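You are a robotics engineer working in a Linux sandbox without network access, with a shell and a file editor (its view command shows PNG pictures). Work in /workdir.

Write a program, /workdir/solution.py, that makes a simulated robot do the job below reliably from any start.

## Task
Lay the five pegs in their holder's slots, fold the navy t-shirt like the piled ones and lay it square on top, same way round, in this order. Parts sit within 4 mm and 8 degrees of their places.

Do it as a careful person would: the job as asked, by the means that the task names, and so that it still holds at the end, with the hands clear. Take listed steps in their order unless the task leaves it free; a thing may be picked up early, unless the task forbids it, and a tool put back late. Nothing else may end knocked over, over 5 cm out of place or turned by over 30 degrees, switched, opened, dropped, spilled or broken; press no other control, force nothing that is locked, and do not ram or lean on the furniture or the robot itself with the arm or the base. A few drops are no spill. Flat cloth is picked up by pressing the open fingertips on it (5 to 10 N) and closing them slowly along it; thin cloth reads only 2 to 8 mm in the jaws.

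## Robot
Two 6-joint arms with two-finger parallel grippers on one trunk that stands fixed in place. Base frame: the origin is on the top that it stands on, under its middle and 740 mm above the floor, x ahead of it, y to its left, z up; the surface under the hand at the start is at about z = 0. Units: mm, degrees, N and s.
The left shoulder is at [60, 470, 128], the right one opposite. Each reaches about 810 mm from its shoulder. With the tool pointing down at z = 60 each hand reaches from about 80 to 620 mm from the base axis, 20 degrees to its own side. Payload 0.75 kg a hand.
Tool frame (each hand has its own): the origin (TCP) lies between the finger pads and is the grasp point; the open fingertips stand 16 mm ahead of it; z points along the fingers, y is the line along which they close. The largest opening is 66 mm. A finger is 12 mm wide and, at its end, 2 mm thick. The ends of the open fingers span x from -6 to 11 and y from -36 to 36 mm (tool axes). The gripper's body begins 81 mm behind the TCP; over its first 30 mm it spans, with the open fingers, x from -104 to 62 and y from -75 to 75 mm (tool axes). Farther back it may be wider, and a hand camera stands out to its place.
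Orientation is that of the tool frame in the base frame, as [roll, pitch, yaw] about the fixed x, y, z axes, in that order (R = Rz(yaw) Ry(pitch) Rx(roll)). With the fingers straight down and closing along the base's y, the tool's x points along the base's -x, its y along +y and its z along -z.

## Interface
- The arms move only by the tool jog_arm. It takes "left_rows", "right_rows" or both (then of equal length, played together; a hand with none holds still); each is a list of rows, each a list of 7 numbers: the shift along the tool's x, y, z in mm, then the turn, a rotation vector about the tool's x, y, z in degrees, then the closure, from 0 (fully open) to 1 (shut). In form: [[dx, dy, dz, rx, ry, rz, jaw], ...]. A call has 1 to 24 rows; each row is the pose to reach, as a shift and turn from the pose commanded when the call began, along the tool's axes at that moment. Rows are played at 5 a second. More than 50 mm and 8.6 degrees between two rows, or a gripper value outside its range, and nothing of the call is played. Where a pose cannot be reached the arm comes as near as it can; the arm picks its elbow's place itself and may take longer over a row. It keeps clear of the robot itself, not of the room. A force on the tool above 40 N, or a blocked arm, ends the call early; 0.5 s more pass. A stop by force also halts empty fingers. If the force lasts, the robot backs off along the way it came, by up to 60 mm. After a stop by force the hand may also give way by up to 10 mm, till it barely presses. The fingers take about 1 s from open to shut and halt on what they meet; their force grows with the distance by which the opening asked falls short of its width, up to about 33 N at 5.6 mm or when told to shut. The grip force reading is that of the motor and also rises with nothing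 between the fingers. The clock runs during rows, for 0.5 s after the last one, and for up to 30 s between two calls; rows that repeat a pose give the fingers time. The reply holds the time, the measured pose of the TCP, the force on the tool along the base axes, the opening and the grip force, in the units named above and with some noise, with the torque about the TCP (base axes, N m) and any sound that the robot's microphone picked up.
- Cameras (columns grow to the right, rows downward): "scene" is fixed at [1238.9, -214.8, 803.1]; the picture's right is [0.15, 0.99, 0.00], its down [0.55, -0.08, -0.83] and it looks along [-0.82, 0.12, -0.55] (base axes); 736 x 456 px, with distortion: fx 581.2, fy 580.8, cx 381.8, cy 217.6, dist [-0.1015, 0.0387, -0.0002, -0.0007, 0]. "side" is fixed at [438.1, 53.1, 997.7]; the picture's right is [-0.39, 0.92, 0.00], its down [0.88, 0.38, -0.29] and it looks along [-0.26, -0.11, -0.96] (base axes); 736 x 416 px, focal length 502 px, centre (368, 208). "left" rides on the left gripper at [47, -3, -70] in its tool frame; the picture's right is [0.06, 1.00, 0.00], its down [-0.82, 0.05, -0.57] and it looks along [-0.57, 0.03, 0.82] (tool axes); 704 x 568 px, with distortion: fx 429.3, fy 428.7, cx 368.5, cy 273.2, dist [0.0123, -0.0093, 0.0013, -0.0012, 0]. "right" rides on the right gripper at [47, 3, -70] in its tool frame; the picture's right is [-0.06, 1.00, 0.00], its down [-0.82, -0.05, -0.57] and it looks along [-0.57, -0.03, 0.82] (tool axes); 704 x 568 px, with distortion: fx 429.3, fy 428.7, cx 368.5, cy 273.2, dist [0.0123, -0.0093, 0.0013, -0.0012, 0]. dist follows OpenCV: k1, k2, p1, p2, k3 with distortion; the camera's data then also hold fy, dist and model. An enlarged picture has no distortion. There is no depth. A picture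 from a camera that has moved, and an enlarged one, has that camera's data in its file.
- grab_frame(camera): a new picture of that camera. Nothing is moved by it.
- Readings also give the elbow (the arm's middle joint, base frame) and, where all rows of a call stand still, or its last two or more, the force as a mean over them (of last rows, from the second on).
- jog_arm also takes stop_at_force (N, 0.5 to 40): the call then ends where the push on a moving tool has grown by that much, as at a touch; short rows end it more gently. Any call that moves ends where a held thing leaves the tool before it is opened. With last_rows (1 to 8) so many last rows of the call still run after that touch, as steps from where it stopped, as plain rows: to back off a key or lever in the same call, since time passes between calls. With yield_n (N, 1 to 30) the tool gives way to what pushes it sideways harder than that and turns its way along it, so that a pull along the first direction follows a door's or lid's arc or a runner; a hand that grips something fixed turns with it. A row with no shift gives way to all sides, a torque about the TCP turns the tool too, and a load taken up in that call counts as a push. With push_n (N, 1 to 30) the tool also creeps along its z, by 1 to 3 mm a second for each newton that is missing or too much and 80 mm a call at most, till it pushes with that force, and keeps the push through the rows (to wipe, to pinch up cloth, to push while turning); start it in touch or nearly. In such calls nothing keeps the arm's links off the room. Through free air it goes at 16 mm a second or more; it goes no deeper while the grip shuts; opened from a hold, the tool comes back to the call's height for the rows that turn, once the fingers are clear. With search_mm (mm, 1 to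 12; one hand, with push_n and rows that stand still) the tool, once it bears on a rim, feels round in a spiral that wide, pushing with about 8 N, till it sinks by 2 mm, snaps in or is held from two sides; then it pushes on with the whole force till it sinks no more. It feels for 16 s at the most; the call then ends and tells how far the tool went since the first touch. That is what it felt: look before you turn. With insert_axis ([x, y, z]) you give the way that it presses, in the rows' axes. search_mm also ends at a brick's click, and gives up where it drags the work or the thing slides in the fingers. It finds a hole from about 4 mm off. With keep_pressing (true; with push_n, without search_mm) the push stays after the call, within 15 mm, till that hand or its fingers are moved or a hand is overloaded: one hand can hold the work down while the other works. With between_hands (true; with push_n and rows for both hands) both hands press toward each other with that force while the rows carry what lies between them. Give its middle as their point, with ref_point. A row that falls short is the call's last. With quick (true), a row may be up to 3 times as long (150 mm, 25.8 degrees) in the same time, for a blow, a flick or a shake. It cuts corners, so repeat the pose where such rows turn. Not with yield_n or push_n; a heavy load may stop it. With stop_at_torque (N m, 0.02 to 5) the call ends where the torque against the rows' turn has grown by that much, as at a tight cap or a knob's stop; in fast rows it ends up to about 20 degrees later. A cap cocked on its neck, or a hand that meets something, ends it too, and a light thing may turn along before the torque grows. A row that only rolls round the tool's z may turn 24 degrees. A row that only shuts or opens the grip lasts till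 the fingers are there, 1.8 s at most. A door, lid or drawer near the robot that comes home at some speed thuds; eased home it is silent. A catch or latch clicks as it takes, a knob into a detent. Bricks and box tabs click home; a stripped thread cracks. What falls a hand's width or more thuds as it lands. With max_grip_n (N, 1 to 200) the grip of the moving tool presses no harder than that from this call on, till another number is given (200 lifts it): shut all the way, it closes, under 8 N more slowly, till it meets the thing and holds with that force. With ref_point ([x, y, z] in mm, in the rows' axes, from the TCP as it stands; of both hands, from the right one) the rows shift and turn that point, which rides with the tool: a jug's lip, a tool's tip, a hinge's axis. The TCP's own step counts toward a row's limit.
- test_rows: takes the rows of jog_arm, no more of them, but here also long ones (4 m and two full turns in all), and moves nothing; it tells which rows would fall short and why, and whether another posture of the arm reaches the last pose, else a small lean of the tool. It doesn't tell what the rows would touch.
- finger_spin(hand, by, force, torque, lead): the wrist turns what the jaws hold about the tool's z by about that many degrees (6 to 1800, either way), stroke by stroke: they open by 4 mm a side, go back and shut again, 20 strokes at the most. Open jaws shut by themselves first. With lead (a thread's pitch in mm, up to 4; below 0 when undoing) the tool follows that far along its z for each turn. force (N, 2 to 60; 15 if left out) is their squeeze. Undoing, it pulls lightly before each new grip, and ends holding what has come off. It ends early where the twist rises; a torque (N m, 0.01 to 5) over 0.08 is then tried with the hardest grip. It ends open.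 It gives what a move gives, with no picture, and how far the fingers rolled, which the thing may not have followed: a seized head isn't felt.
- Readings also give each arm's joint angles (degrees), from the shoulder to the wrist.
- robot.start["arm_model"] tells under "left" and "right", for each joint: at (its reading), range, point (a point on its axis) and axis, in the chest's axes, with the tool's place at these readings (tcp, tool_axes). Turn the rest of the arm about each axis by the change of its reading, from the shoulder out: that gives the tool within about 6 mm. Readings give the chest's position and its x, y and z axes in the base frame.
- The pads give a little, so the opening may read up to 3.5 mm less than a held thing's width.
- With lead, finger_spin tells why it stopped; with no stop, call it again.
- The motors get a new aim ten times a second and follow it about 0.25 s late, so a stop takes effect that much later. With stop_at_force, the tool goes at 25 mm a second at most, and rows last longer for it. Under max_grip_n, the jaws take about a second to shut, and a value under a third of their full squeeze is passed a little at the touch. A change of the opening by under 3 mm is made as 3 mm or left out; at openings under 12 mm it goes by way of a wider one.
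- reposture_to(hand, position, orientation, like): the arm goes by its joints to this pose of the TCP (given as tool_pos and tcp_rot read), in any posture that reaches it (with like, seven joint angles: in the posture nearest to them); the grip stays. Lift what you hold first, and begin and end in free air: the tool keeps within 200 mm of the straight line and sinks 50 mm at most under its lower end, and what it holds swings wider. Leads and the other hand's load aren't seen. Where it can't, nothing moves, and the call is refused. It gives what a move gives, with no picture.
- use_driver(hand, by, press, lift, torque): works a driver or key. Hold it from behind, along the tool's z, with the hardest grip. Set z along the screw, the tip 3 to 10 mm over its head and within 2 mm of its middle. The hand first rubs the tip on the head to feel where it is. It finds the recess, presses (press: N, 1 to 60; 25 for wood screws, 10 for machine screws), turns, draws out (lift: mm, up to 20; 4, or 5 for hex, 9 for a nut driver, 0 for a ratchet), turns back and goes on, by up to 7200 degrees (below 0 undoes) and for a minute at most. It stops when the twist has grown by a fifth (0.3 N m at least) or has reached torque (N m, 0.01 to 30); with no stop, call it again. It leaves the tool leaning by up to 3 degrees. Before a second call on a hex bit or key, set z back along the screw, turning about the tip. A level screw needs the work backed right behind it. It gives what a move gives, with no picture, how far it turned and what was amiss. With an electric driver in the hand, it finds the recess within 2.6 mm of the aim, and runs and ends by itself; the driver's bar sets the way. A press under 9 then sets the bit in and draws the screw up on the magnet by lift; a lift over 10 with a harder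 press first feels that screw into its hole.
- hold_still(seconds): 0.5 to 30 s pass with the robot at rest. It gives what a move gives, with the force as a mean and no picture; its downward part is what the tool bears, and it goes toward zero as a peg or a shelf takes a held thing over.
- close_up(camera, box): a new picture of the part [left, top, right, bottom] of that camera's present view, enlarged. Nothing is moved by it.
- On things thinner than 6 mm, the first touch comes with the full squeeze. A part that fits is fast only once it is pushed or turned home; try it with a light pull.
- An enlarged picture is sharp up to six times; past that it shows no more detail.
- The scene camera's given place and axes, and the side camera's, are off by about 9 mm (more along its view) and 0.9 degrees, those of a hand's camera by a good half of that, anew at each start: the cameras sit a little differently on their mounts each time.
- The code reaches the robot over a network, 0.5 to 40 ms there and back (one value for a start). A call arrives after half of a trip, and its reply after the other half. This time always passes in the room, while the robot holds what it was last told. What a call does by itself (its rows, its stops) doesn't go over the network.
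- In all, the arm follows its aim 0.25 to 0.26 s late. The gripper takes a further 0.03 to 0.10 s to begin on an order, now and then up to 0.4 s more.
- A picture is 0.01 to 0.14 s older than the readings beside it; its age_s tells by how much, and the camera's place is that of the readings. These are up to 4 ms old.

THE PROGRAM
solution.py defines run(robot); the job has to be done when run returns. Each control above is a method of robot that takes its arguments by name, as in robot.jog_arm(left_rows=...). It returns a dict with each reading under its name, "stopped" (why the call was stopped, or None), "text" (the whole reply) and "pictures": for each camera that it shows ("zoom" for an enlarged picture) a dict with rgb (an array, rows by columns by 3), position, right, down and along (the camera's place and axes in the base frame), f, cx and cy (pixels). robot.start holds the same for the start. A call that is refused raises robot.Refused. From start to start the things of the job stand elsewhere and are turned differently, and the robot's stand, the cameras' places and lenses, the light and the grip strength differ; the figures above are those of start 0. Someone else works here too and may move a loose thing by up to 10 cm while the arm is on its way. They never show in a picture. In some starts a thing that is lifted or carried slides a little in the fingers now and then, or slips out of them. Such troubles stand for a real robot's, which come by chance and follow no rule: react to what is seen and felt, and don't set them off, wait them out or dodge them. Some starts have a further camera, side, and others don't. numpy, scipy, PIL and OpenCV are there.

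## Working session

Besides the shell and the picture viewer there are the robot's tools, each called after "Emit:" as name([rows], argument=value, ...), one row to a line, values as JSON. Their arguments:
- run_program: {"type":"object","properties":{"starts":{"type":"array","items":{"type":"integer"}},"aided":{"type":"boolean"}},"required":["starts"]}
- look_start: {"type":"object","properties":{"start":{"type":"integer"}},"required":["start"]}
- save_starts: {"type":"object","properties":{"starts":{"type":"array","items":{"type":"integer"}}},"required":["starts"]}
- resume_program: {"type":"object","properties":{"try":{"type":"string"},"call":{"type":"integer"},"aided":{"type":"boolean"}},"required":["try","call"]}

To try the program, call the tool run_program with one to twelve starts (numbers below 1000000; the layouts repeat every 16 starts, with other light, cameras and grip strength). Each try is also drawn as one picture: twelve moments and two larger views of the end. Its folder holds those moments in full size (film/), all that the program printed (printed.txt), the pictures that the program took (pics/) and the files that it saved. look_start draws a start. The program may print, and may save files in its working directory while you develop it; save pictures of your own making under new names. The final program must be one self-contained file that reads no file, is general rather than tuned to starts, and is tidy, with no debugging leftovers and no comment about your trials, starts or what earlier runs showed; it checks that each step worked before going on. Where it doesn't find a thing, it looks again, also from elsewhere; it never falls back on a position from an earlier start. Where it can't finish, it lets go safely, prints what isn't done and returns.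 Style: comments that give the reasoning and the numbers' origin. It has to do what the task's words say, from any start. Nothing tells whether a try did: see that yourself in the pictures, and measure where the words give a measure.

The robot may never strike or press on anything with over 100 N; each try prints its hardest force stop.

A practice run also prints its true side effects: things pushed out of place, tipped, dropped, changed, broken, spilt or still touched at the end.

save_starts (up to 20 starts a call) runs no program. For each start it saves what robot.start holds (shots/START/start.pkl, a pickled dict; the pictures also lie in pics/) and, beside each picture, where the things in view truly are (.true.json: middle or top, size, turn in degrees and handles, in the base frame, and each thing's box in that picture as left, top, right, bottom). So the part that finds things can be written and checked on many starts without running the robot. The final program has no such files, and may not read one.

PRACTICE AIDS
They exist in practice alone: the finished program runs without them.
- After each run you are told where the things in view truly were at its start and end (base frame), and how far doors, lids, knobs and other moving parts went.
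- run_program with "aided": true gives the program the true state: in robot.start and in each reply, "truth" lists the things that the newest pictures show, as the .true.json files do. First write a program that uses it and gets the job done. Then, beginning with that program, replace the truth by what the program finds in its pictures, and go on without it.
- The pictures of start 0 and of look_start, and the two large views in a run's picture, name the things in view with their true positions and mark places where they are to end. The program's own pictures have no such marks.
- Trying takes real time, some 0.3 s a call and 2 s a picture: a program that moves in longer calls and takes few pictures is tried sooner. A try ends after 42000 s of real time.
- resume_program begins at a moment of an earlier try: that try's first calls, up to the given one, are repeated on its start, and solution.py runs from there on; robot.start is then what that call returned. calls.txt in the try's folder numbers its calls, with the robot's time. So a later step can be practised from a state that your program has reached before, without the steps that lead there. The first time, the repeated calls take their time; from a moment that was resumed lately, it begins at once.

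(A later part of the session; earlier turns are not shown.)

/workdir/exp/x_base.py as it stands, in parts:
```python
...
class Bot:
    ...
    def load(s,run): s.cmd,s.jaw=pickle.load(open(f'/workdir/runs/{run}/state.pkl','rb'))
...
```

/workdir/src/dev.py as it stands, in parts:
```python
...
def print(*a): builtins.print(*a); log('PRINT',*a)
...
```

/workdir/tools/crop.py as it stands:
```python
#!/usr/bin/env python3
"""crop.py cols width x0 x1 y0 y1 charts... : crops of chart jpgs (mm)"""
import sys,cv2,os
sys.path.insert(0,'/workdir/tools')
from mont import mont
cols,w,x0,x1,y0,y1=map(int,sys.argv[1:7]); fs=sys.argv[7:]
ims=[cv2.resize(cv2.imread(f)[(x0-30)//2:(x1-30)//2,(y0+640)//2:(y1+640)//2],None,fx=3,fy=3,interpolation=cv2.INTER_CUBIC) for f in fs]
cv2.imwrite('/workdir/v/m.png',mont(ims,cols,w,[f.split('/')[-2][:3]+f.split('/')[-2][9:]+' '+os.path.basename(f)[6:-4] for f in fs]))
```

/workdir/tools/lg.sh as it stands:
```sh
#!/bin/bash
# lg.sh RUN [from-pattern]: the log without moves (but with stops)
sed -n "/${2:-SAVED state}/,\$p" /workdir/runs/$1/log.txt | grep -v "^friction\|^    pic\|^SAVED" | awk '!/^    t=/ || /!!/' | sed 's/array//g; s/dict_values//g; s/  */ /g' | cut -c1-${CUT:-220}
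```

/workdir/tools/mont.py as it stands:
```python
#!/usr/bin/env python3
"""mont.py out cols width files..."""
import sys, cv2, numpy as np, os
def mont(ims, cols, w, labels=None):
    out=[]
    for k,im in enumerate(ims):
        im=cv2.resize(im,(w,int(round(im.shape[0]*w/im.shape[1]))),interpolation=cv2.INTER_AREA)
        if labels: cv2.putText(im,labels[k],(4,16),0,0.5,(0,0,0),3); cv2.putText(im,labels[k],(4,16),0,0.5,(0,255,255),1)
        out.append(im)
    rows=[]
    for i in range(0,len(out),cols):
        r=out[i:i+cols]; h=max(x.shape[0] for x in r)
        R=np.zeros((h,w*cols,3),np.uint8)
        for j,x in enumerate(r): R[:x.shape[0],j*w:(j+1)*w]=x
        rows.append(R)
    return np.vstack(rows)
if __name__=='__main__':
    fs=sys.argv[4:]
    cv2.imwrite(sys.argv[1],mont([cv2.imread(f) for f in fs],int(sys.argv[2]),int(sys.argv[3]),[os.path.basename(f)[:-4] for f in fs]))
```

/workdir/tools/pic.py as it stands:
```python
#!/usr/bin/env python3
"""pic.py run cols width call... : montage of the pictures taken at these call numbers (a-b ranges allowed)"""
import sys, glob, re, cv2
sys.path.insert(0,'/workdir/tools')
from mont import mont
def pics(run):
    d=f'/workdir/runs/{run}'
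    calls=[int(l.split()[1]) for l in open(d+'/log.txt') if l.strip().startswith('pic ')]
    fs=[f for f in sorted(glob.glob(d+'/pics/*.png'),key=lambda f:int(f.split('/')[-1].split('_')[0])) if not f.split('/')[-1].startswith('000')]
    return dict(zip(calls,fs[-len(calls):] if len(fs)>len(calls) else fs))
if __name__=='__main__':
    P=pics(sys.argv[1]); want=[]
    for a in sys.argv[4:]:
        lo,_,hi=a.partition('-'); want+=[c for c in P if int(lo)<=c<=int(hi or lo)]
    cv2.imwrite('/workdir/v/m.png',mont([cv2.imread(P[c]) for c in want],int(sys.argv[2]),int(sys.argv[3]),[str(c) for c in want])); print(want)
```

```bash
cd /workdir && tools/lg.sh 055_start12; ls runs/055_start12 | tr '\n' ' '
```

```text
table 574.0 -522.0
 slide holder [ 293.4 -220.4] 93.7 128 TRUE (290,-217,94)
 stroke 2 [ 302.5 -360.2] 94
 slide holder [ 305.3 -366.5] 93.6 -18 TRUE (303,-365,94)
 pile [351.2 584.2] -19.8 [1.6 2.8 4.3]
==== DONE room t 365.1 w 416
 corner right [347.3 135.3] [348.4 139.3] TRUE [[398, 302, 6], [368, 258, 2], [334, 318, 1], [330, 139, 7]] [298, 250, 2] 0.2 top 80.0
 pinch [('right', 3.2, ([348.2, 172.1, 17.4]), ([2.2, 6.1]), 34)]
 corner left [330. 30.] [314. 18.8] TRUE [[324, -199, 2], [313, -15, 2], [263, -47, 1], [323, -313, 320]] [325, -278, 75] 0.21 top 337.0
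 pinch [('left', 5.8, ([326.6, -2.6, 8.9]), ([ 4.6, -6.6]), 24)]
 span 470.27558650045046 ([32.832853240632936, 24.891560258916638])
HANG 0 [169.2 62. ] TRUE [[239, 56, 155], [247, 264, 367], [216, 195, 191], [254, -258, 417]] [228, -83, 223] 0.16 top 437.0
 corner left [460. 120.] [341.2 78.7] TRUE [[335, 63, 2], [150, 288, 12], [290, 185, 1], [172, -269, 46]] [299, -85, 2] 0.48 top 58.0
 corner left [341.2 78.7] [314.3 193.7] TRUE [[335, 63, 2], [150, 288, 12], [290, 185, 1], [172, -269, 46]] [299, -85, 2] 0.48 top 58.0
 corner left [314.3 193.7] [315.5 192.8] TRUE [[335, 63, 2], [150, 288, 12], [290, 185, 1], [172, -269, 46]] [299, -85, 2] 0.48 top 58.0
 pinch [('left', 6.1, ([296.8, 170.8, 5.6]), ([ 2.8, -5.2]), 24)]
 span 466.3209141590526 ([32.832853240632936, 28.84623260031444])
HANG 0 [223.2 241.7] TRUE [[267, 138, 314], [261, 274, 247], [243, 237, 414], [257, -257, 418]] [255, -14, 314] 0.18 top 434.0
 corner left [460. 120.] [251.4 13.2] TRUE [[242, 106, 12], [263, 259, 11], [162, 210, 10], [174, -266, 46]] [235, -33, 2] 0.32 top 58.0
 corner left [251.4 13.2] [271.1 246.3] TRUE [[242, 106, 12], [263, 259, 11], [162, 210, 10], [173, -267, 46]] [235, -33, 2] 0.32 top 57.0
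 corner left [271.1 246.3] [274.6 245.1] TRUE [[242, 106, 12], [263, 259, 11], [162, 210, 10], [173, -267, 45]] [235, -33, 2] 0.32 top 57.0
 pinch [('left', 4.0, ([272.6, 221. , 6.5]), ([ 4.6, -3. ]), 24)]
 span 470.9555080361128 ([32.832853240632936, 24.211638723254246])
HANG 0 [173.7 54. ] TRUE [[229, 51, 157], [235, 256, 425], [215, 187, 283], [255, -260, 418]] [310, -24, 344] 0.26 top 431.0
 corner left [460. 120.] [319. 65.3] TRUE [[323, 54, 2], [149, 274, 3], [203, 186, 12], [173, -272, 45]] [233, -27, 22] 0.31 top 57.0
 corner left [319. 65.3] [228.1 221.1] TRUE [[323, 54, 2], [149, 274, 3], [203, 186, 12], [173, -272, 45]] [233, -27, 22] 0.31 top 57.0
 corner left [228.1 221.1] [237.6 212.8] TRUE [[323, 54, 2], [149, 274, 3], [203, 186, 12], [173, -272, 45]] [233, -27, 22] 0.31 top 57.0
 pinch [('left', 6.1, ([225.1, 199.5, 7.6]), ([ 3.1, -6.5]), 24)]
 span 476.83541129574246 ([32.832853240632936, 18.331735463624604])
HANG 0 [175.7 52.9] TRUE [[233, 51, 166], [226, 236, 336], [203, 211, 287], [255, -260, 419]] [280, 0, 397] 0.2 top 432.0
 corner left [460. 120.] [294.4 56.3] TRUE [[303, 18, 2], [134, 226, 2], [165, 172, 8], [173, -274, 47]] [198, -46, 17] 0.32 top 59.0
 corner left [294.4 56.3] [258.9 112.9] TRUE [[303, 18, 2], [134, 226, 2], [165, 172, 8], [173, -274, 47]] [198, -46, 17] 0.32 top 59.0
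 corner left [258.9 112.9] [258.9 112.9] TRUE [[303, 18, 2], [134, 226, 2], [165, 172, 8], [173, -274, 47]] [198, -46, 17] 0.32 top 59.0
 pinch [('left', 4.0, ([247.4, 103.2, 6. ]), ([-0.6, -4.8]), 24)]
 span 480.07893551247935 ([32.832853240632936, 15.088211246887694])
HANG 16 [117.7 22. ] TRUE [[231, 164, 324], [247, 277, 234], [191, 6, 85], [256, -257, 417]] [197, -55, 338] 0.17 top 431.0
 corner left [460. 120.] [399.4 12.9] TRUE [[203, -15, 23], [43, -20, 6], [374, 16, 1], [172, -271, 48]] [192, -126, 2] 0.32 top 65.0
 corner left [399.4 12.9] [402.3 12.7] TRUE [[203, -15, 23], [43, -20, 6], [374, 16, 1], [172, -272, 48]] [192, -126, 2] 0.32 top 65.0
 pinch [('left', 6.8, ([379.5, -2.7, 5.7]), ([ 3.5, -6.7]), 24)]
 span 467.6847489226981 ([32.832853240632936, 27.482397836668973])
HANG 12 [128.6 142. ] TRUE [[209, 50, 216], [219, 143, 101], [240, 244, 412], [256, -254, 418]] [227, -26, 342] 0.16 top 433.0
 corner left [460. 120.] [373.4 119.2] TRUE [[239, 16, 2], [371, 115, 6], [151, 165, 7], [173, -267, 45]] [165, -70, 11] 0.35 top 56.0
 corner left [373.4 119.2] [373.1 119.6] TRUE [[239, 16, 2], [371, 115, 6], [151, 165, 7], [173, -268, 44]] [165, -70, 11] 0.35 top 56.0
 pinch [('left', 4.0, ([352.7, 100.8, 5.9]), ([ 2.7, -5.2]), 24)]
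 span 467.5163510922123 ([32.832853240632936, 27.650795667154753])
HANG 0 [171.7 94. ] TRUE [[220, 39, 190], [256, 248, 405], [200, 87, 141], [257, -256, 417]] [244, -36, 367] 0.17 top 433.0
 corner left [460. 120.] [304.3 59.6] TRUE [[296, 34, 5], [162, 244, 11], [269, 84, 11], [175, -268, 47]] [191, -50, 46] 0.25 top 59.0
 corner left [304.3 59.6] [260.1 131. ] TRUE [[296, 34, 5], [162, 244, 11], [269, 84, 11], [175, -268, 47]] [191, -50, 46] 0.25 top 59.0
 corner left [260.1 131. ] [260.2 130.5] TRUE [[296, 34, 5], [162, 244, 11], [269, 84, 11], [174, -268, 47]] [191, -50, 46] 0.25 top 59.0
 pinch [('left', 3.2, ([251.7, 118.9, 6.2]), ([ 1.7, -5.1]), 24)]
PRINT Shirt: the shirt's sleeves are not to be found
==== DONE bad t 607.5 w 3849
 slide holder [ 305.1 -366.4] 93.5 142 TRUE (303,-365,94)
 stroke 0 [ 296.5 -226.7] 94
 slide holder [ 298.1 -224.4] 94.2 2 TRUE (295,-221,94)
PRINT Not done: folding the shirt and laying it on the pile
bad1.pkl calls.txt chart_228_01.jpg chart_239_02.jpg chart_241_03.jpg chart_245_04.jpg chart_254_05.jpg chart_262_06.jpg chart_267_07.jpg chart_270_08.jpg chart_273_09.jpg chart_281_10.jpg chart_286_11.jpg chart_289_12.jpg chart_292_13.jpg chart_300_14.jpg chart_305_15.jpg chart_308_16.jpg chart_311_17.jpg chart_319_18.jpg chart_324_19.jpg chart_327_20.jpg chart_330_21.jpg chart_338_22.jpg chart_343_23.jpg chart_346_24.jpg chart_354_25.jpg chart_359_26.jpg chart_362_27.jpg chart_370_28.jpg chart_375_29.jpg chart_378_30.jpg chart_381_31.jpg chart_394_32.jpg film film.png log.txt pics printed.txt room.pkl solution.py state.pkl 
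```

```bash
cd /workdir && python3 tools/crop.py 3 560 40 660 -320 340 runs/055_start4/chart_{272_24,282_25,300_26,328_27,338_28,365_32}.jpg
```

```text
(no output)
```

View /workdir/v/m.png

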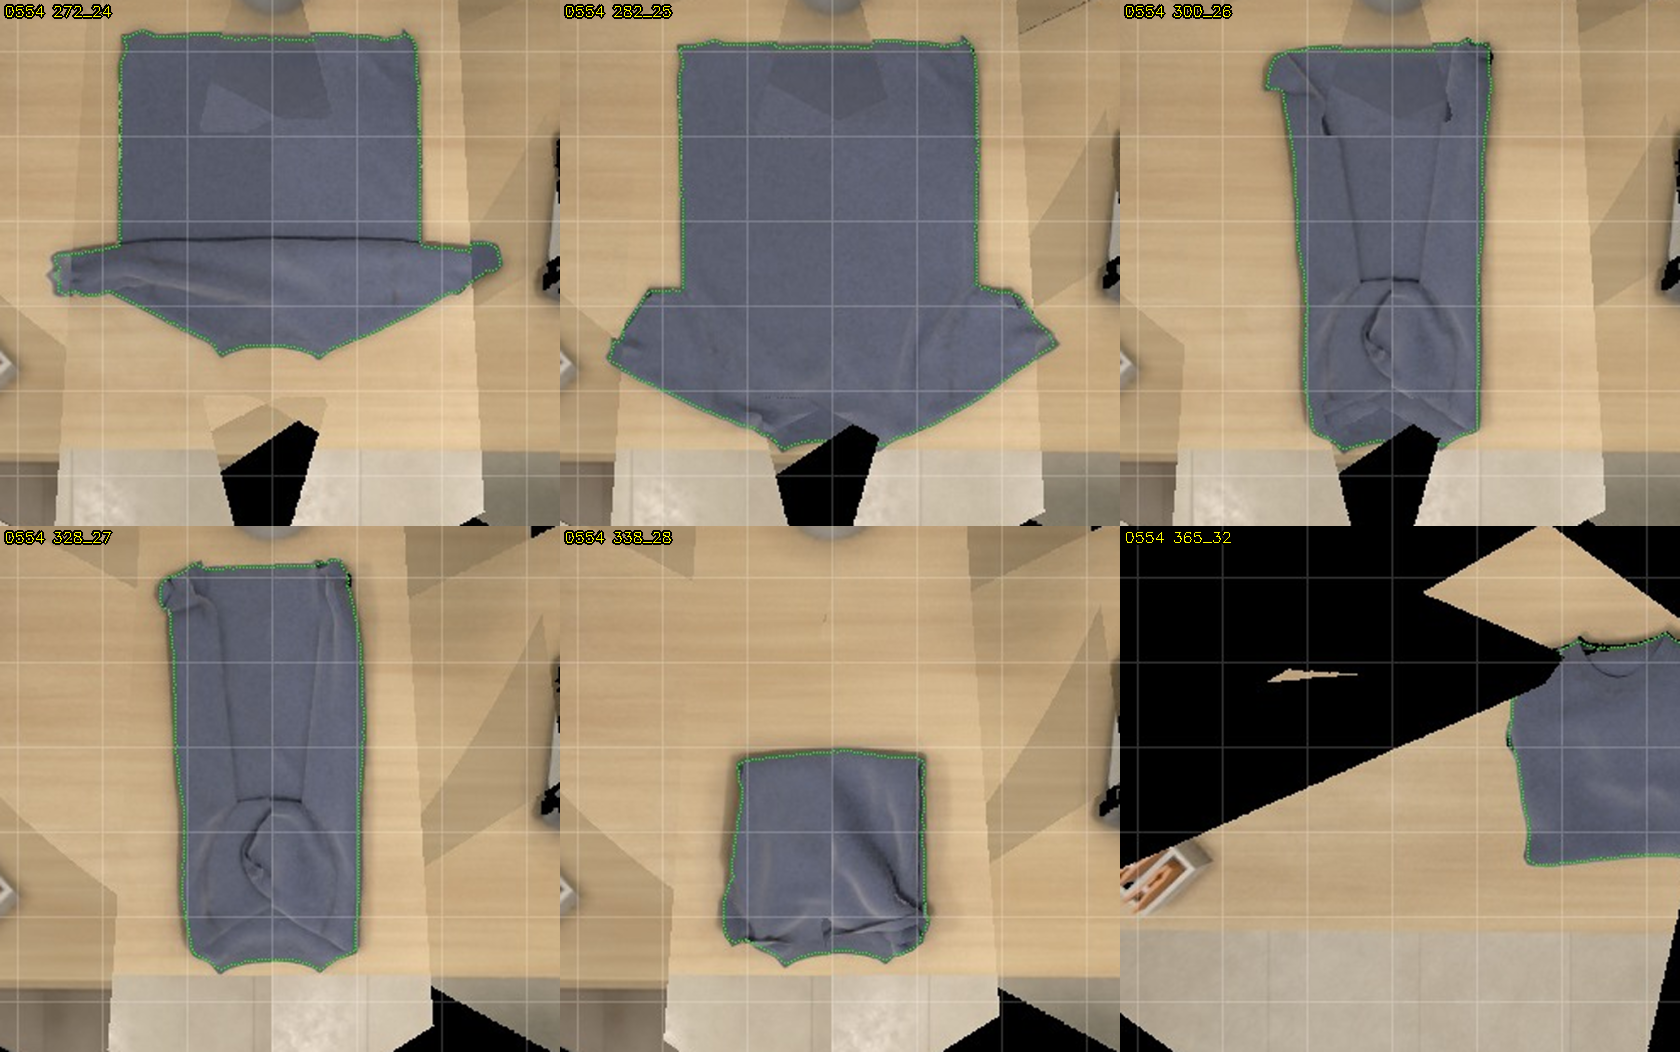

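```bash
cd /workdir && ls runs/055_start12/pics | tr '\n' ' ' | cut -c1-3000 | tail -c 1500; echo; python3 - <<'E'
import sys,cv2
sys.path.insert(0,'tools')
from mont import mont
from pic import pics
ims=[];lab=[]
for r,cs in (('055_start12',range(243,270)),('055_start4',range(170,202))):
    P=pics(r)
    for c in cs:
        if c in P: print(r,c,P[c].split('/')[-1],end='; ')
E
```

```text
son 178_right.png 187_right.json 187_right.png 190_right.json 190_right.png 201_right.json 201_right.png 203_right.json 203_right.png 204_scene.json 204_scene.png 208_left.json 208_left.png 215_left.json 215_left.png 223_right.json 223_right.png 225_right.json 225_right.png 226_scene.json 226_scene.png 230_right.json 230_right.png 236_right.json 236_right.png 239_right.json 239_right.png 249_right.json 249_right.png 251_right.json 251_right.png 254_left.json 254_left.png 255_right.json 255_right.png 256_scene.json 256_scene.png 259_right.json 259_right.png 266_right.json 266_right.png 268_left.json 268_left.png 270_left.json 270_left.png 273_right.json 273_right.png 274_scene.json 274_scene.png 283_left.json 283_left.png 284_scene.json 284_scene.png 292_scene.json 292_scene.png 296_left.json 296_left.png 297_scene.json 297_scene.png 299_left.json 299_left.png 300_scene.json 300_scene.png 302_left.json 302_left.png 303_scene.json 303_scene.png 311_scene.json 311_scene.png 315_left.json 315_left.png 316_scene.json 316_scene.png 318_left.json 318_left.png 319_scene.json 319_scene.png 321_left.json 321_left.png 322_scene.json 322_scene.png 330_scene.json 330_scene.png 334_left.json 334_left.png 335_scene.json 335_scene.png 337_left.json 337_left.png 338_scene.json 338_scene.png 340_left.json 340_left.png 341_scene.json 341_scene.png 349_scene.json 349_scene.png 353_left.json 353_left.png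 354_scene.json 354_scene.png 356_left.json 356_left.png 357_scene.json 357_scene.png 359_lef

055_start12 244 273_right.png; 055_start12 245 274_scene.png; 055_start12 253 283_left.png; 055_start12 254 284_scene.png; 055_start12 262 292_scene.png; 055_start12 266 296_left.png; 055_start12 267 297_scene.png; 055_start12 269 299_left.png; 055_start4 171 196_right.png; 055_start4 172 197_scene.png; 055_start4 180 206_scene.png; 055_start4 182 208_left.png; 055_start4 184 210_left.png; 055_start4 190 217_left.png; 055_start4 196 224_left.png; 055_start4 198 226_left.png; 055_start4 199 227_scene.png; 
```

```bash
cd /workdir && python3 - <<'E'
import sys,cv2
sys.path.insert(0,'tools')
from mont import mont
from pic import pics
ims=[];lab=[]
for r,cs in (('055_start12',(253,254,262,267)),):
    P=pics(r)
    for c in cs: ims.append(cv2.imread(P[c])); lab.append(r[4:]+' '+str(c))
import glob
fs=sorted(glob.glob('runs/055_start4/pics/2[01]*_scene.png')+glob.glob('runs/055_start4/pics/21*_left.png')+glob.glob('runs/055_start4/pics/22[0-9]*_scene.png'))
print(fs)
for f in fs[-4:]: ims.append(cv2.imread(f)); lab.append('4 '+f.split('/')[-1])
ims=[(255*(i/255.)**.65).astype('u1') for i in ims]
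cv2.imwrite('v/m.png',mont(ims,3,620,lab))
E
```

```text
['runs/055_start4/pics/206_scene.png', 'runs/055_start4/pics/210_left.png', 'runs/055_start4/pics/217_left.png', 'runs/055_start4/pics/227_scene.png']
```

View /workdir/v/m.png

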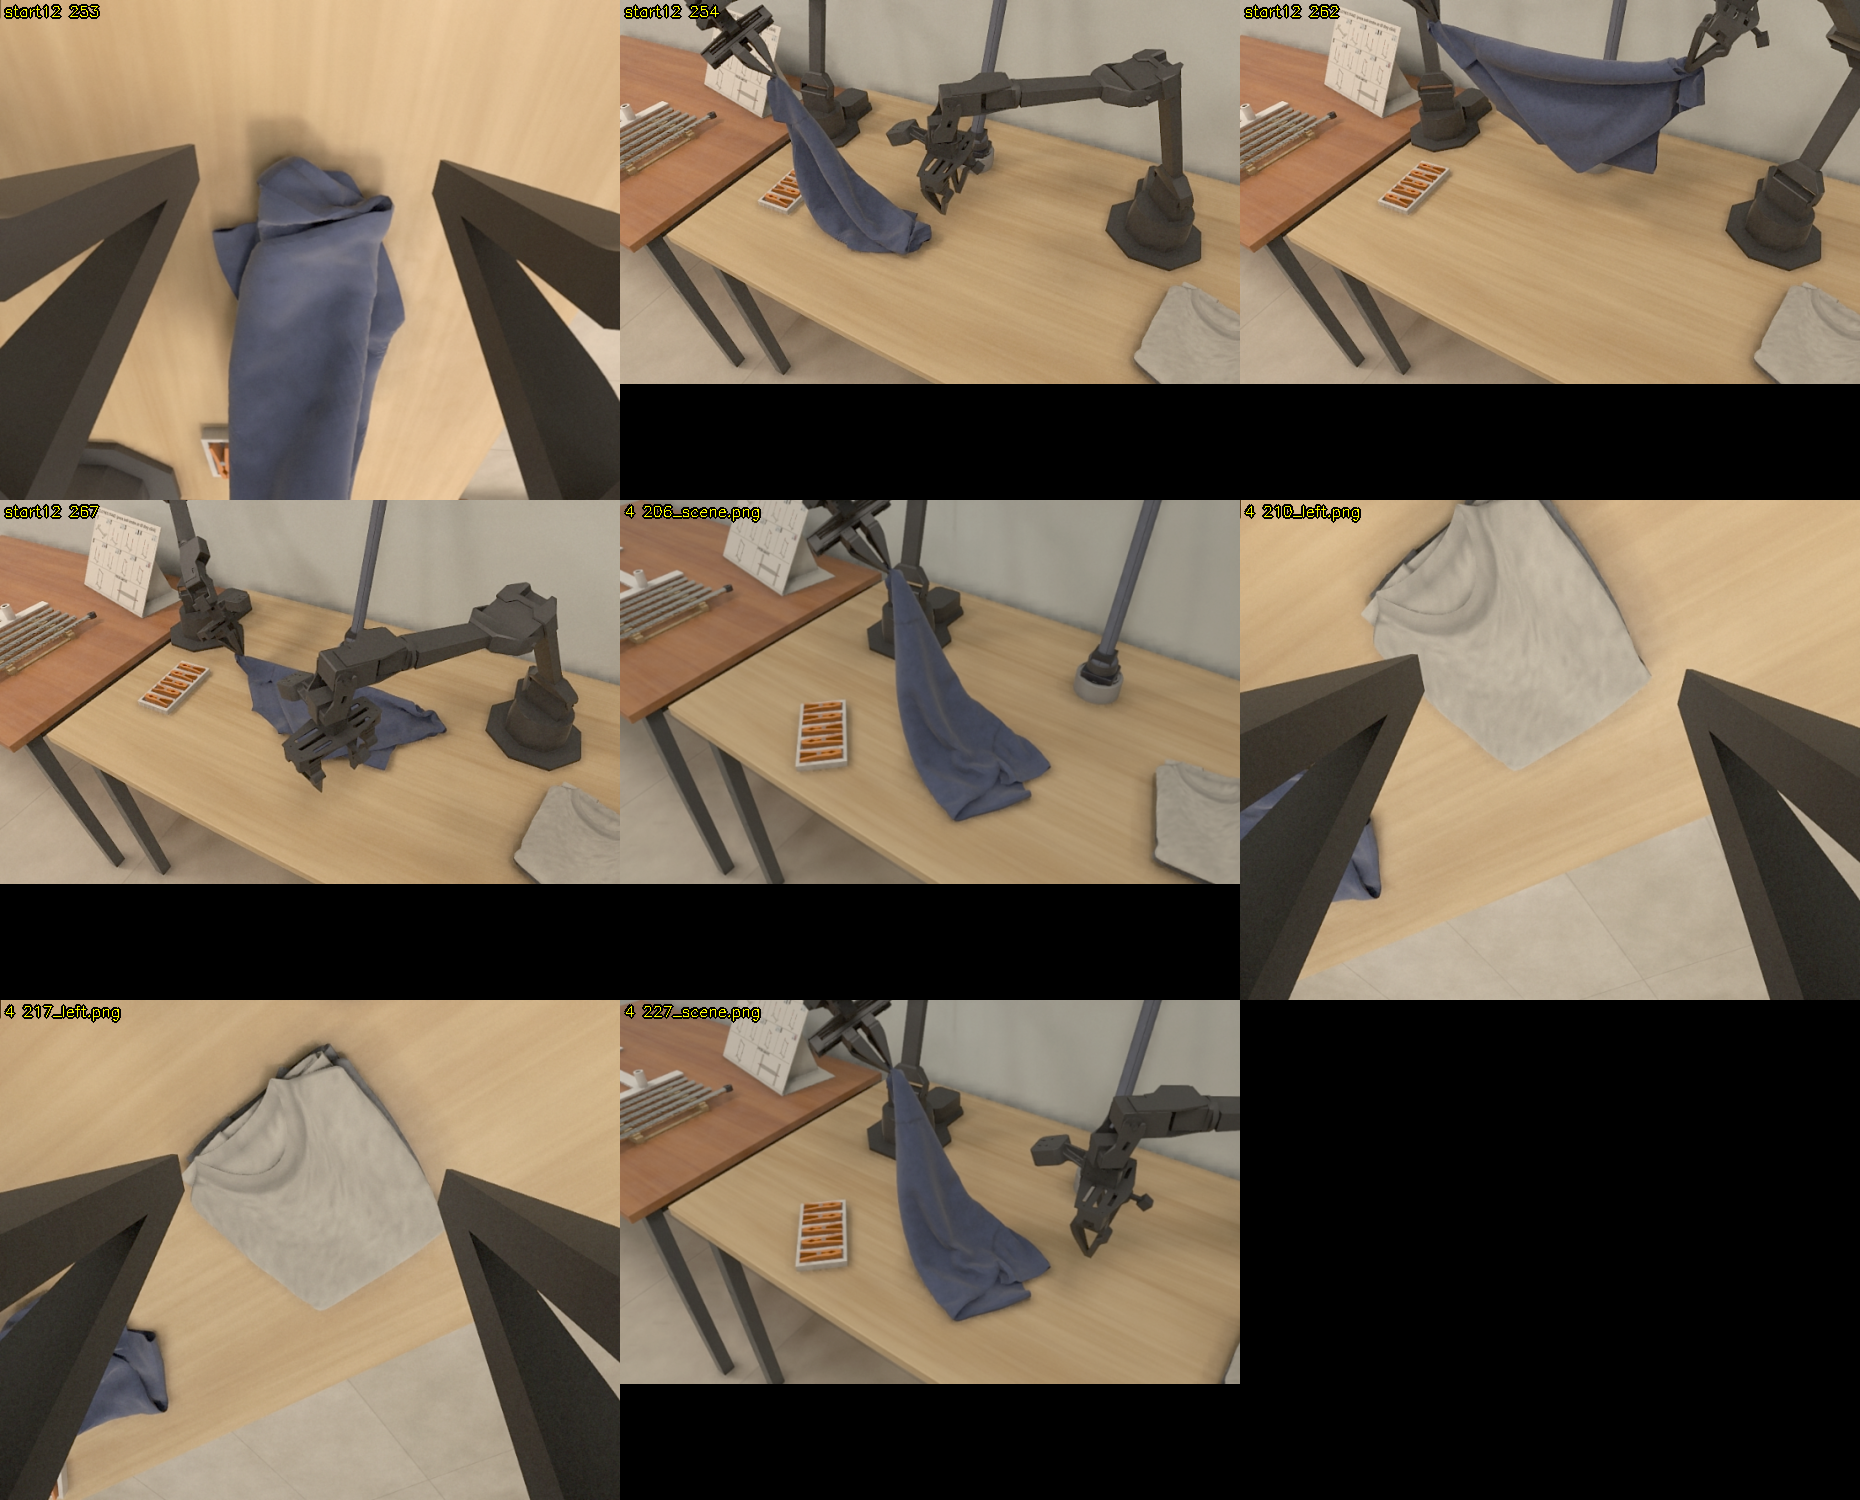

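```bash
cd /workdir && for r in runs/03[5-9]* runs/04[0-9]* runs/05[45]*; do if grep -q "corner right \[3\|corner right \[2" $r/log.txt 2>/dev/null && grep -q "DONE room" $r/log.txt; then echo "== $r"; grep -v "^    t=\|^    pic\|pile\|friction\|SAVED" $r/log.txt | sed -n '/DONE room/,$p' | sed 's/array//g; s/dict_values//g; s/  */ /g' | cut -c1-190 | head -7; fi; done; sed -n '/DONE room/,/HANG/p' runs/055_start12/log.txt | grep "^    t=" | cut -c1-150 | tail -22
```

```text
== runs/038_start10
==== DONE room t 374.8 w 341
 corner right [301. 97.1] [302.7 97.3] TRUE [[349, 263, 6], [323, 216, 2], [284, 272, 1], [299, 93, 7]] [255, 199, 2] 0.2 top 80.0
 pinch [('right', 3.2, ([311. , 131.3, 10.3]), ([3. , 5.3]), 24)]
 corner left [330. 30.] [358.3 18.7] TRUE [[342, -140, 8], [358, 17, 2], [300, -15, 1], [315, -312, 331]] [303, -265, 89] 0.26 top 349.0
 pinch [('left', 4.4, ([374. , -9.4, 6.6]), ([ 4. , -5.4]), 24)]
 span 460.85623581658524 ([34.967267555984776, 32.17649662742996])
HANG 168 15.1 208 TRUE [[240, 40, 159], [251, 239, 414], [226, 205, 221], [246, -255, 422]] [235, -75, 215] 0.21 top 443.0
== runs/038_start8
==== DONE room t 294.8 w 280
 corner right [296.4 77.3] [297.4 77.2] TRUE [[333, 241, 6], [307, 194, 2], [268, 251, 1], [284, 73, 3]] [238, 180, 2] 0.2 top 80.0
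 pinch [('right', 2.9, ([306.4, 114.3, 4.3]), ([4.4, 6.3]), 24)]
 corner left [330. 30.] [396.5 36.9] TRUE [[266, -138, 9], [392, 37, 8], [231, -26, 1], [303, -314, 315]] [301, -261, 67] 0.3 top 336.0
 corner left [396.5 36.9] [396.2 36.8] TRUE [[266, -138, 9], [392, 37, 8], [231, -26, 1], [303, -314, 315]] [301, -261, 67] 0.3 top 336.0
 pinch [('left', 4.2, ([414.8, 14.4, 7. ]), ([2.8, 0.4]), 24)]
 span 460.7195334710321 ([38.11435469234935, 29.16611183661855])
== runs/039_start11
==== DONE room t 269.3 w 265
 corner right [369.5 33.1] [367. 35.1] TRUE [[375, 211, 6], [359, 160, 2], [310, 209, 1], [356, 35, 7]] [294, 132, 2] 0.2 top 80.0
 pinch [('right', 3.3, ([370.3, 70.2, 9.6]), ([2.3, 4.2]), 24)]
 corner left [330. 30.] [ 315.9 -163.1] TRUE [[354, -302, 131], [346, -293, 4], [331, -157, 3], [311, -310, 333]] [299, -314, 100] 0.12 top 345.0
 corner left [ 315.9 -163.1] [ 317.9 -163.1] TRUE [[355, -304, 131], [349, -296, 5], [331, -157, 3], [311, -310, 333]] [300, -316, 100] 0.12 top 345.0
 pinch [('left', 3.4, ([ 320.4, -178.6, 7. ]), ([ 2.4, -4.6]), 34)]
 span 477.0902485535073 ([35.232516537820864, 15.677234908671837])
== runs/039_start12
==== DONE room t 385.7 w 374
 corner right [347.3 135.3] [350.3 141.4] TRUE [[398, 302, 6], [368, 258, 2], [334, 318, 1], [330, 139, 7]] [298, 250, 2] 0.2 top 80.0
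PRINT Shirt: the right hand cannot reach the shirt
==== DONE bad t 397.8 w 382
 slide holder [ 302.2 -359.9] 92.1 141 TRUE (300,-359,93)
 stroke 0 [ 297. -220.] 92
 slide holder [ 298.2 -214.9] 92.2 0 TRUE (294,-214,92)
== runs/054_start12
==== DONE room t 573.3 w 634
 corner right [346.4 137.2] [349.4 141.2] TRUE [[398, 302, 6], [368, 258, 2], [334, 318, 1], [330, 139, 7]] [298, 250, 2] 0.2 top 80.0
 pinch [('right', 4.0, ([354.1, 176.3, 12.6]), ([4.1, 4.3]), 34)]
== runs/054_start4
==== DONE room t 255.1 w 292
 corner right [320.3 -61.8] [320.9 -63.4] TRUE [[361, 106, 6], [336, 60, 2], [296, 116, 1], [309, -63, 7]] [266, 44, 2] 0.2 top 81.0
 pinch [('right', 3.7, ([330.8, -32.4, 6.9]), ([4.8, 5.6]), 24)]
== runs/055_start12
==== DONE room t 365.1 w 416
 corner right [347.3 135.3] [348.4 139.3] TRUE [[398, 302, 6], [368, 258, 2], [334, 318, 1], [330, 139, 7]] [298, 250, 2] 0.2 top 80.0
 pinch [('right', 3.2, ([348.2, 172.1, 17.4]), ([2.2, 6.1]), 34)]
 corner left [330. 30.] [314. 18.8] TRUE [[324, -199, 2], [313, -15, 2], [263, -47, 1], [323, -313, 320]] [325, -278, 75] 0.21 top 337.0
 pinch [('left', 5.8, ([326.6, -2.6, 8.9]), ([ 4.6, -6.6]), 24)]
 span 470.27558650045046 ([32.832853240632936, 24.891560258916638])
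HANG 0 [169.2 62. ] TRUE [[239, 56, 155], [247, 264, 367], [216, 195, 191], [254, -258, 417]] [228, -83, 223] 0.16 top 437.0
== runs/055_start4
==== DONE room t 252.4 w 298
 corner right [319.9 -61.7] [320. -61.8] TRUE [[361, 106, 6], [336, 60, 2], [296, 116, 1], [309, -63, 7]] [266, 44, 2] 0.2 top 81.0
 pinch [('right', 3.7, ([328.2, -33.2, 5.3]), ([2.2, 4.8]), 24)]
 stroke 0 [297.2 300.7] 7
 stroke 1 [310.1 427. ] -8
 corner left [330. 30.] [310.7 3.8] TRUE [[354, -134, 8], [357, 14, 11], [272, 4, 5], [310, -303, 324]] [325, -199, 94] 0.27 top 338.0
 pinch [('left', 3.4, ([327.3, -20.5, 5.8]), ([ 3.3, -6.5]), 24)]
    t=366.7 w=417 #242 n=5 l tip=[272.7 499.9 300.9] miss=[ 2.7 -0.1  0.9] F=[2.3 0.8 2.8] w=63.7
    t=370.1 w=419 #243 n=14 r tip=[313.   63.  132.3] miss=[0.5 1.1 0.2] F=[1.5 4.9 1.8] w=65.9
    t=372.4 w=436 #246 n=8 r tip=[347.  166.5  19.4] miss=[1.  0.5 3.4] F=[0.1 1.  2. ] w=45.7
    t=373.2 w=457 #247 n=1 r tip=[345.5 166.    9.5] miss=[-0.5  0.   2.5] F=[0.8 0.5 1.5] w=45.4
    t=375.3 w=508 #248 n=5 r tip=[348.1 170.7   6.2] miss=[ 2.1  4.7 -0.8] F=[-0.8  0.1  4.2] w=15.8
    t=376.3 w=527 #249 n=2 r tip=[348.2 172.1  17.4] miss=[ 0.1  1.4 11.2] F=[-3.8 -9.2  0.1] w=3.2
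    t=381.7 w=629 #250 n=24 r tip=[331.2 114.3 605.2] miss=[ 1.2 -5.7  5.2] F=[-2.3 -5.5 -5.2] w=3.2
    t=386.9 w=723 #251 n=23 r tip=[ 329.8 -294.9  333.5] miss=[-0.2 -4.9  3.5] F=[3.2 0.8 0.8] w=3.2
    t=390.7 w=796 #252 n=16 l tip=[330.2  81.6 152.9] miss=[0.2 0.1 1.6] F=[-3.6  4.1 -1.9] w=63.7
    t=392.6 w=846 #255 n=6 l tip=[324.2   2.8  17.1] miss=[ 2.2 -1.2  1.1] F=[ 0.6 -0.5  1.9] w=45.7
    t=393.3 w=866 #256 n=1 l tip=[324.2   1.2   9.4] miss=[ 2.2 -2.8  2.4] F=[ 1.  -1.6  3.2] w=45.7
    t=395.6 w=925 #257 n=5 l tip=[326.9  -2.1   7.8] miss=[ 4.9 -6.1  0.8] F=[-1.2  1.9  7.9] w=16.6
    t=396.6 w=946 #258 n=2 l tip=[326.6  -2.6   8.9] miss=[-0.3 -0.5  1.1] F=[-2.1  4.2  2.9] w=5.8
    t=397.5 w=965 #259 n=2 l tip=[326.1  -0.5  37.6] miss=[ -0.5   2.1 -11.3] F=[ 0.8 -0.1 -2.8] w=5.4
    t=397.5 w=965 #259 n=2 r tip=[ 329.  -297.2  373.9] miss=[ 0.8 -2.6  0.9] F=[-3.2 -0.1 -3.5] w=3.2
    t=400.8 w=1034 #260 n=14 l tip=[254.  232.5 419.1] miss=[ 4.  -2.6 -0.9] F=[ 3.5 -1.4  2.6] w=5.4
    t=400.8 w=1034 #260 n=14 r tip=[ 249.9 -236.3  422.4] miss=[-0.1 -1.2  2.4] F=[2.7 1.9 4. ] w=3.2
    t=401.7 w=1049 #261 n=2 l tip=[253.8 232.6 419.1] miss=[ 3.8 -2.5 -0.9] F=[ 2.7 -1.4  2.9] w=5.4
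    t=401.7 w=1049 #261 n=2 r tip=[ 249.4 -236.4  422.3] miss=[-0.6 -1.3  2.3] F=[1.1 0.8 1.4] w=3.2
```

```bash
cd /workdir && ls runs | tr '\n' ' '; for r in 035_start1 036_start1 038_start0 039_start11 039_start12; do ls -d runs/$r 2>/dev/null && grep -n -A12 "def trail\|def spread" runs/$r/solution.py | grep -n "step(" | cut -c1-220; done
```

```text
002_start13 003_start13 004_start0 004_start10 004_start13 004_start7 005_start0 006_start0 007_start0 008_start0 008_start3 008_start5 008_start8 009_start0 009_start7 010_start0 010_start5 011_start0 011_start1 011_start10 011_start13 011_start14 011_start15 011_start2 011_start3 011_start4 011_start6 011_start7 011_start8 012_start0 012_start1 012_start6 012_start7 013_start13 013_start2 013_start3 013_start4 013_start5 013_start9 014_start0 015_start0 016_start0 017_start0 018_start0 019_start0 020_start0 021_start0 022_start0 023_start0 024_start0 025_start0 026_start0 027_start0 028_start0 029_start0 030_start0 031_start0 032_start0 033_start0 034_start0 035_start1 036_start1 037_start0 038_start10 038_start8 039_start11 039_start12 040_start11 041_start11 042_start11 043_start11 044_start11 045_start11 046_start11 047_start11 048_start11 049_start11 050_start11 051_start11 052_start11 053_start11 054_start12 054_start4 055_start12 055_start4 runs/035_start1
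7:1832-        self.cloth.carry({right: [step(at_height(right.tip, 120)), step((330, 60, 350), 60),
8:1833-                                  step((330, 60, 600)), step((330, 115, 600)), step(rows=5),
9:1834-                                  step((330, -325, 350), lean=(0, 50))]}, stride=46)
runs/036_start1
19:1861-        self.cloth.carry({arm: [self.cell.rise_step(arm, 120),
20:1862-                                step((330, -60 * side, 350), -60 * side, (0, 0)),
21:1863-                                step((330, -100 * side, 600)), step(rows=5),
22:1864-                                step((330, -100 * side, 550)),
23:1865-                                step((330, 325 * side, 350), lean=(0, -50 * side))]}, stride=46)
runs/039_start11
19:1918-            self.cell.rise_step(self.right, 120), step((330, 60, 350), 60, (0, 0)),
20:1919-            step((330, 120, 600)), step(rows=5), step((330, 120, 535)),
21:1920-            step((330, -290, 330), lean=(0, 50))]}, stride=46)
runs/039_start12
19:1918-            self.cell.rise_step(self.right, 120), step((330, 60, 350), 60, (0, 0)),
20:1919-            step((330, 120, 600)), step(rows=5), step((330, 120, 535)),
21:1920-            step((330, -290, 330), lean=(0, 50))]}, stride=46)
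```

```bash
cd /workdir && python3 tools/crop.py 1 600 100 500 60 460 runs/055_start4/chart_367_33.jpg && cp v/m.png v/a.png && ls runs/055_start4/pics/*zoom*.png && python3 tools/mont.py v/m.png 3 600 v/a.png $(ls runs/055_start4/pics/*zoom*.png | tail -1) $(ls runs/055_start4/pics/*left.png | tail -3 | head -1); grep -A3 "DONE stack" runs/055_start4/log.txt | cut -c1-200; cat runs/055_start4/printed.txt | tail -5
```

```text
runs/055_start4/pics/391_zoom.png
==== DONE stack t 583.1 w 3690
friction [2.8 5.6 5.3 2.7 2.8 3.5] [-0.4 -0.5 -0.1 -0.5  1.7 -0.4]
SAVED stack after call 362
    t=588.0 w=3694 #363 n=22 r tip=[ 270.4 -498.9  302.3] miss=[0.4 1.1 2.3] F=[ 0.   0.9 -1.5] w=63.5
Shirt: the pile is not to be seen
Stopped: the pile is not to be seen
Not done: folding the shirt and laying it on the pile
```

View /workdir/v/m.png

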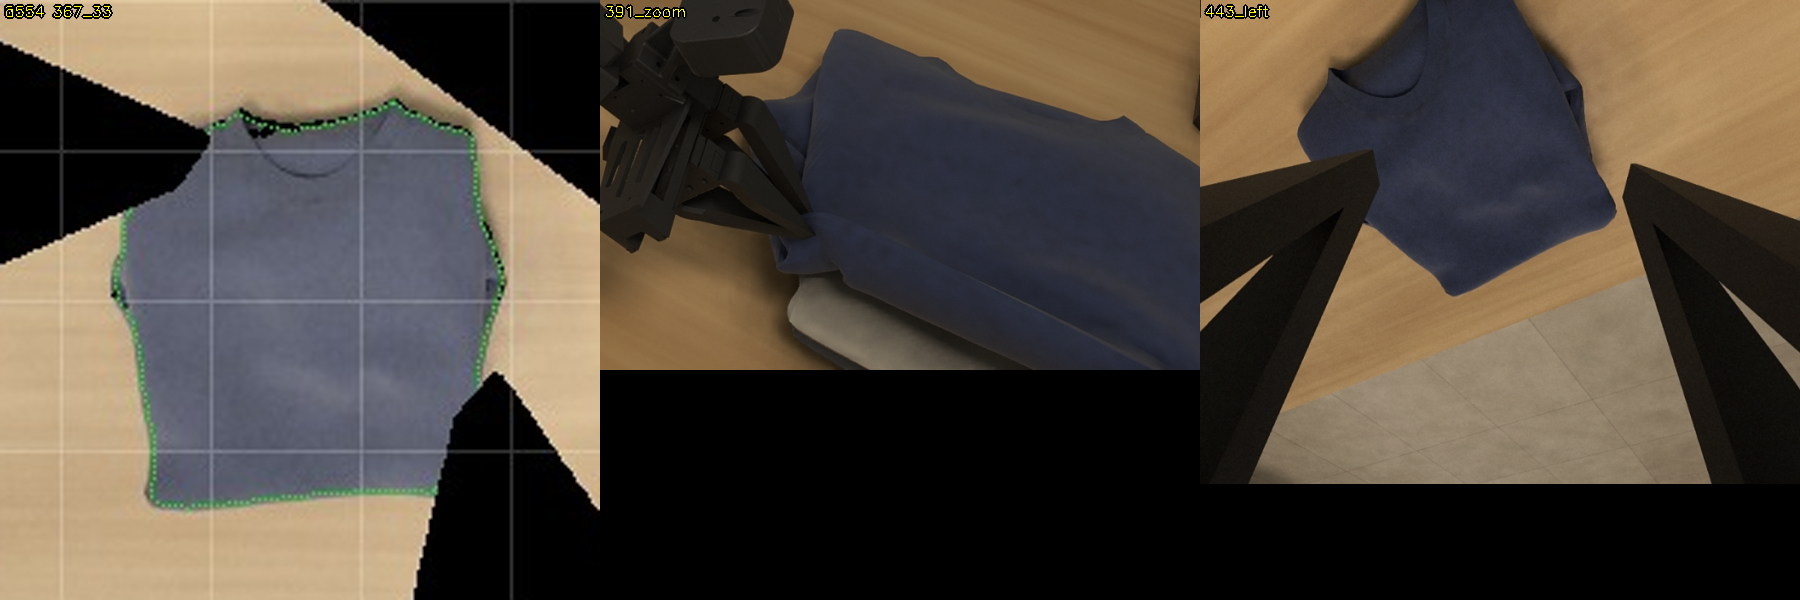

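```bash
cd /workdir && ls runs/055_start4/film | head -30; ls runs/055_start4/pics | grep -c true; python3 - <<'E'
import json,glob
for f in sorted(glob.glob('shots/4/pics/*scene*.true.json'))[:1]:
    d=json.load(open(f))
    for t in (d if isinstance(d,list) else d.get('things',d)):
        if 'shirt' in t['name']: print(t)
E
sed -n 1,400p src/30_sight.py | grep -n "def \|^class " 
```

```text
00_0s.png
01_61s.png
02_107s.png
03_158s.png
04_211s.png
05_292s.png
06_346s.png
07_398s.png
08_438s.png
09_519s.png
10_576s.png
11_654s.png
0
{'name': 'navy t-shirt', 'centre': [306.0, 82.0, 27.0], 'corners': [[321.0, -66.0, 8.0], [430.0, 117.0, 5.0], [291.0, 208.0, 43.0], [192.0, 47.0, 3.0]], 'top_z': 81.0, 'own_corners': [[361.0, 106.0, 6.0], [336.0, 60.0, 2.0], [296.0, 116.0, 1.0], [309.0, -63.0, 7.0]], 'lies_open': 0.2, 'neck': [266.0, 44.0, 2.0], 'box': [450, 294, 644, 429]}
{'name': 'piled t-shirt', 'centre': [252.0, 294.0, 31.0], 'size': [215.0, 244.0, 21.0], 'yaw': 101.0, 'tilt': 0, 'foot_top_z': [21.0, 41.0], 'box': [633, 306, 775, 462]}
{'name': 'piled t-shirt', 'centre': [238.0, 293.0, 10.0], 'size': [215.0, 244.0, 21.0], 'yaw': 98.0, 'tilt': 0, 'foot_top_z': [-2.0, 22.0], 'box': [630, 375, 719, 463]}
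3:def picture_pose(picture):
10:def blurred(image, sigma):
14:def disc(radius):
18:def grown(mask, radius):
22:class Camera:
25:    def __init__(self, name, arm=None):
33:    def learn_wood(self, view):
41:    def wood(self):
45:class View:
52:    def __init__(self, camera, picture):
64:    def pose_with(self, errors):
70:    def place(self):
75:    def tool(self):
79:    def project(self, points, pose=None):
92:    def locate(self, pixels, z):
100:    def pixels_per_mm(self, point):
103:    def sample(self, image, points):
110:    def smooth(self):
114:    def redness(self):
118:    def blueness(self):
122:    def brightness(self):
128:    def lit(self):
132:    def orange(self):
137:    def pale_orange(self):
142:    def grey(self):
147:    def navy(self):
153:    def wood(self):
159:    def clear(self):
186:def in_work_area(place):
190:class PegPatch:
195:    def __init__(self, view, centre, reach=75, lowest=PEG_BOTTOM, pale=False):
206:    def draw(self, pose, parts=PEG_PARTS, lowest=None):
215:    def search(self, centre):
228:    def weight(self, pose, sigma):
234:    def judge(self, pose):
242:def fit_peg(patches, pose, sizes):
249:        def misfit(trial):
261:def find_pegs(view, least=0.6):
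287:def rim_edges():
300:def fit_holder(view, pose, sizes, ranges=(4, 3, 2, 1.5, 1)):
329:        def misfit(trial):
340:def search_holder(view, area=WORK_AREA):
367:def find_holder(view, near=None, sizes=(8, 8, 3, 0.7, 0.7, 5)):
```

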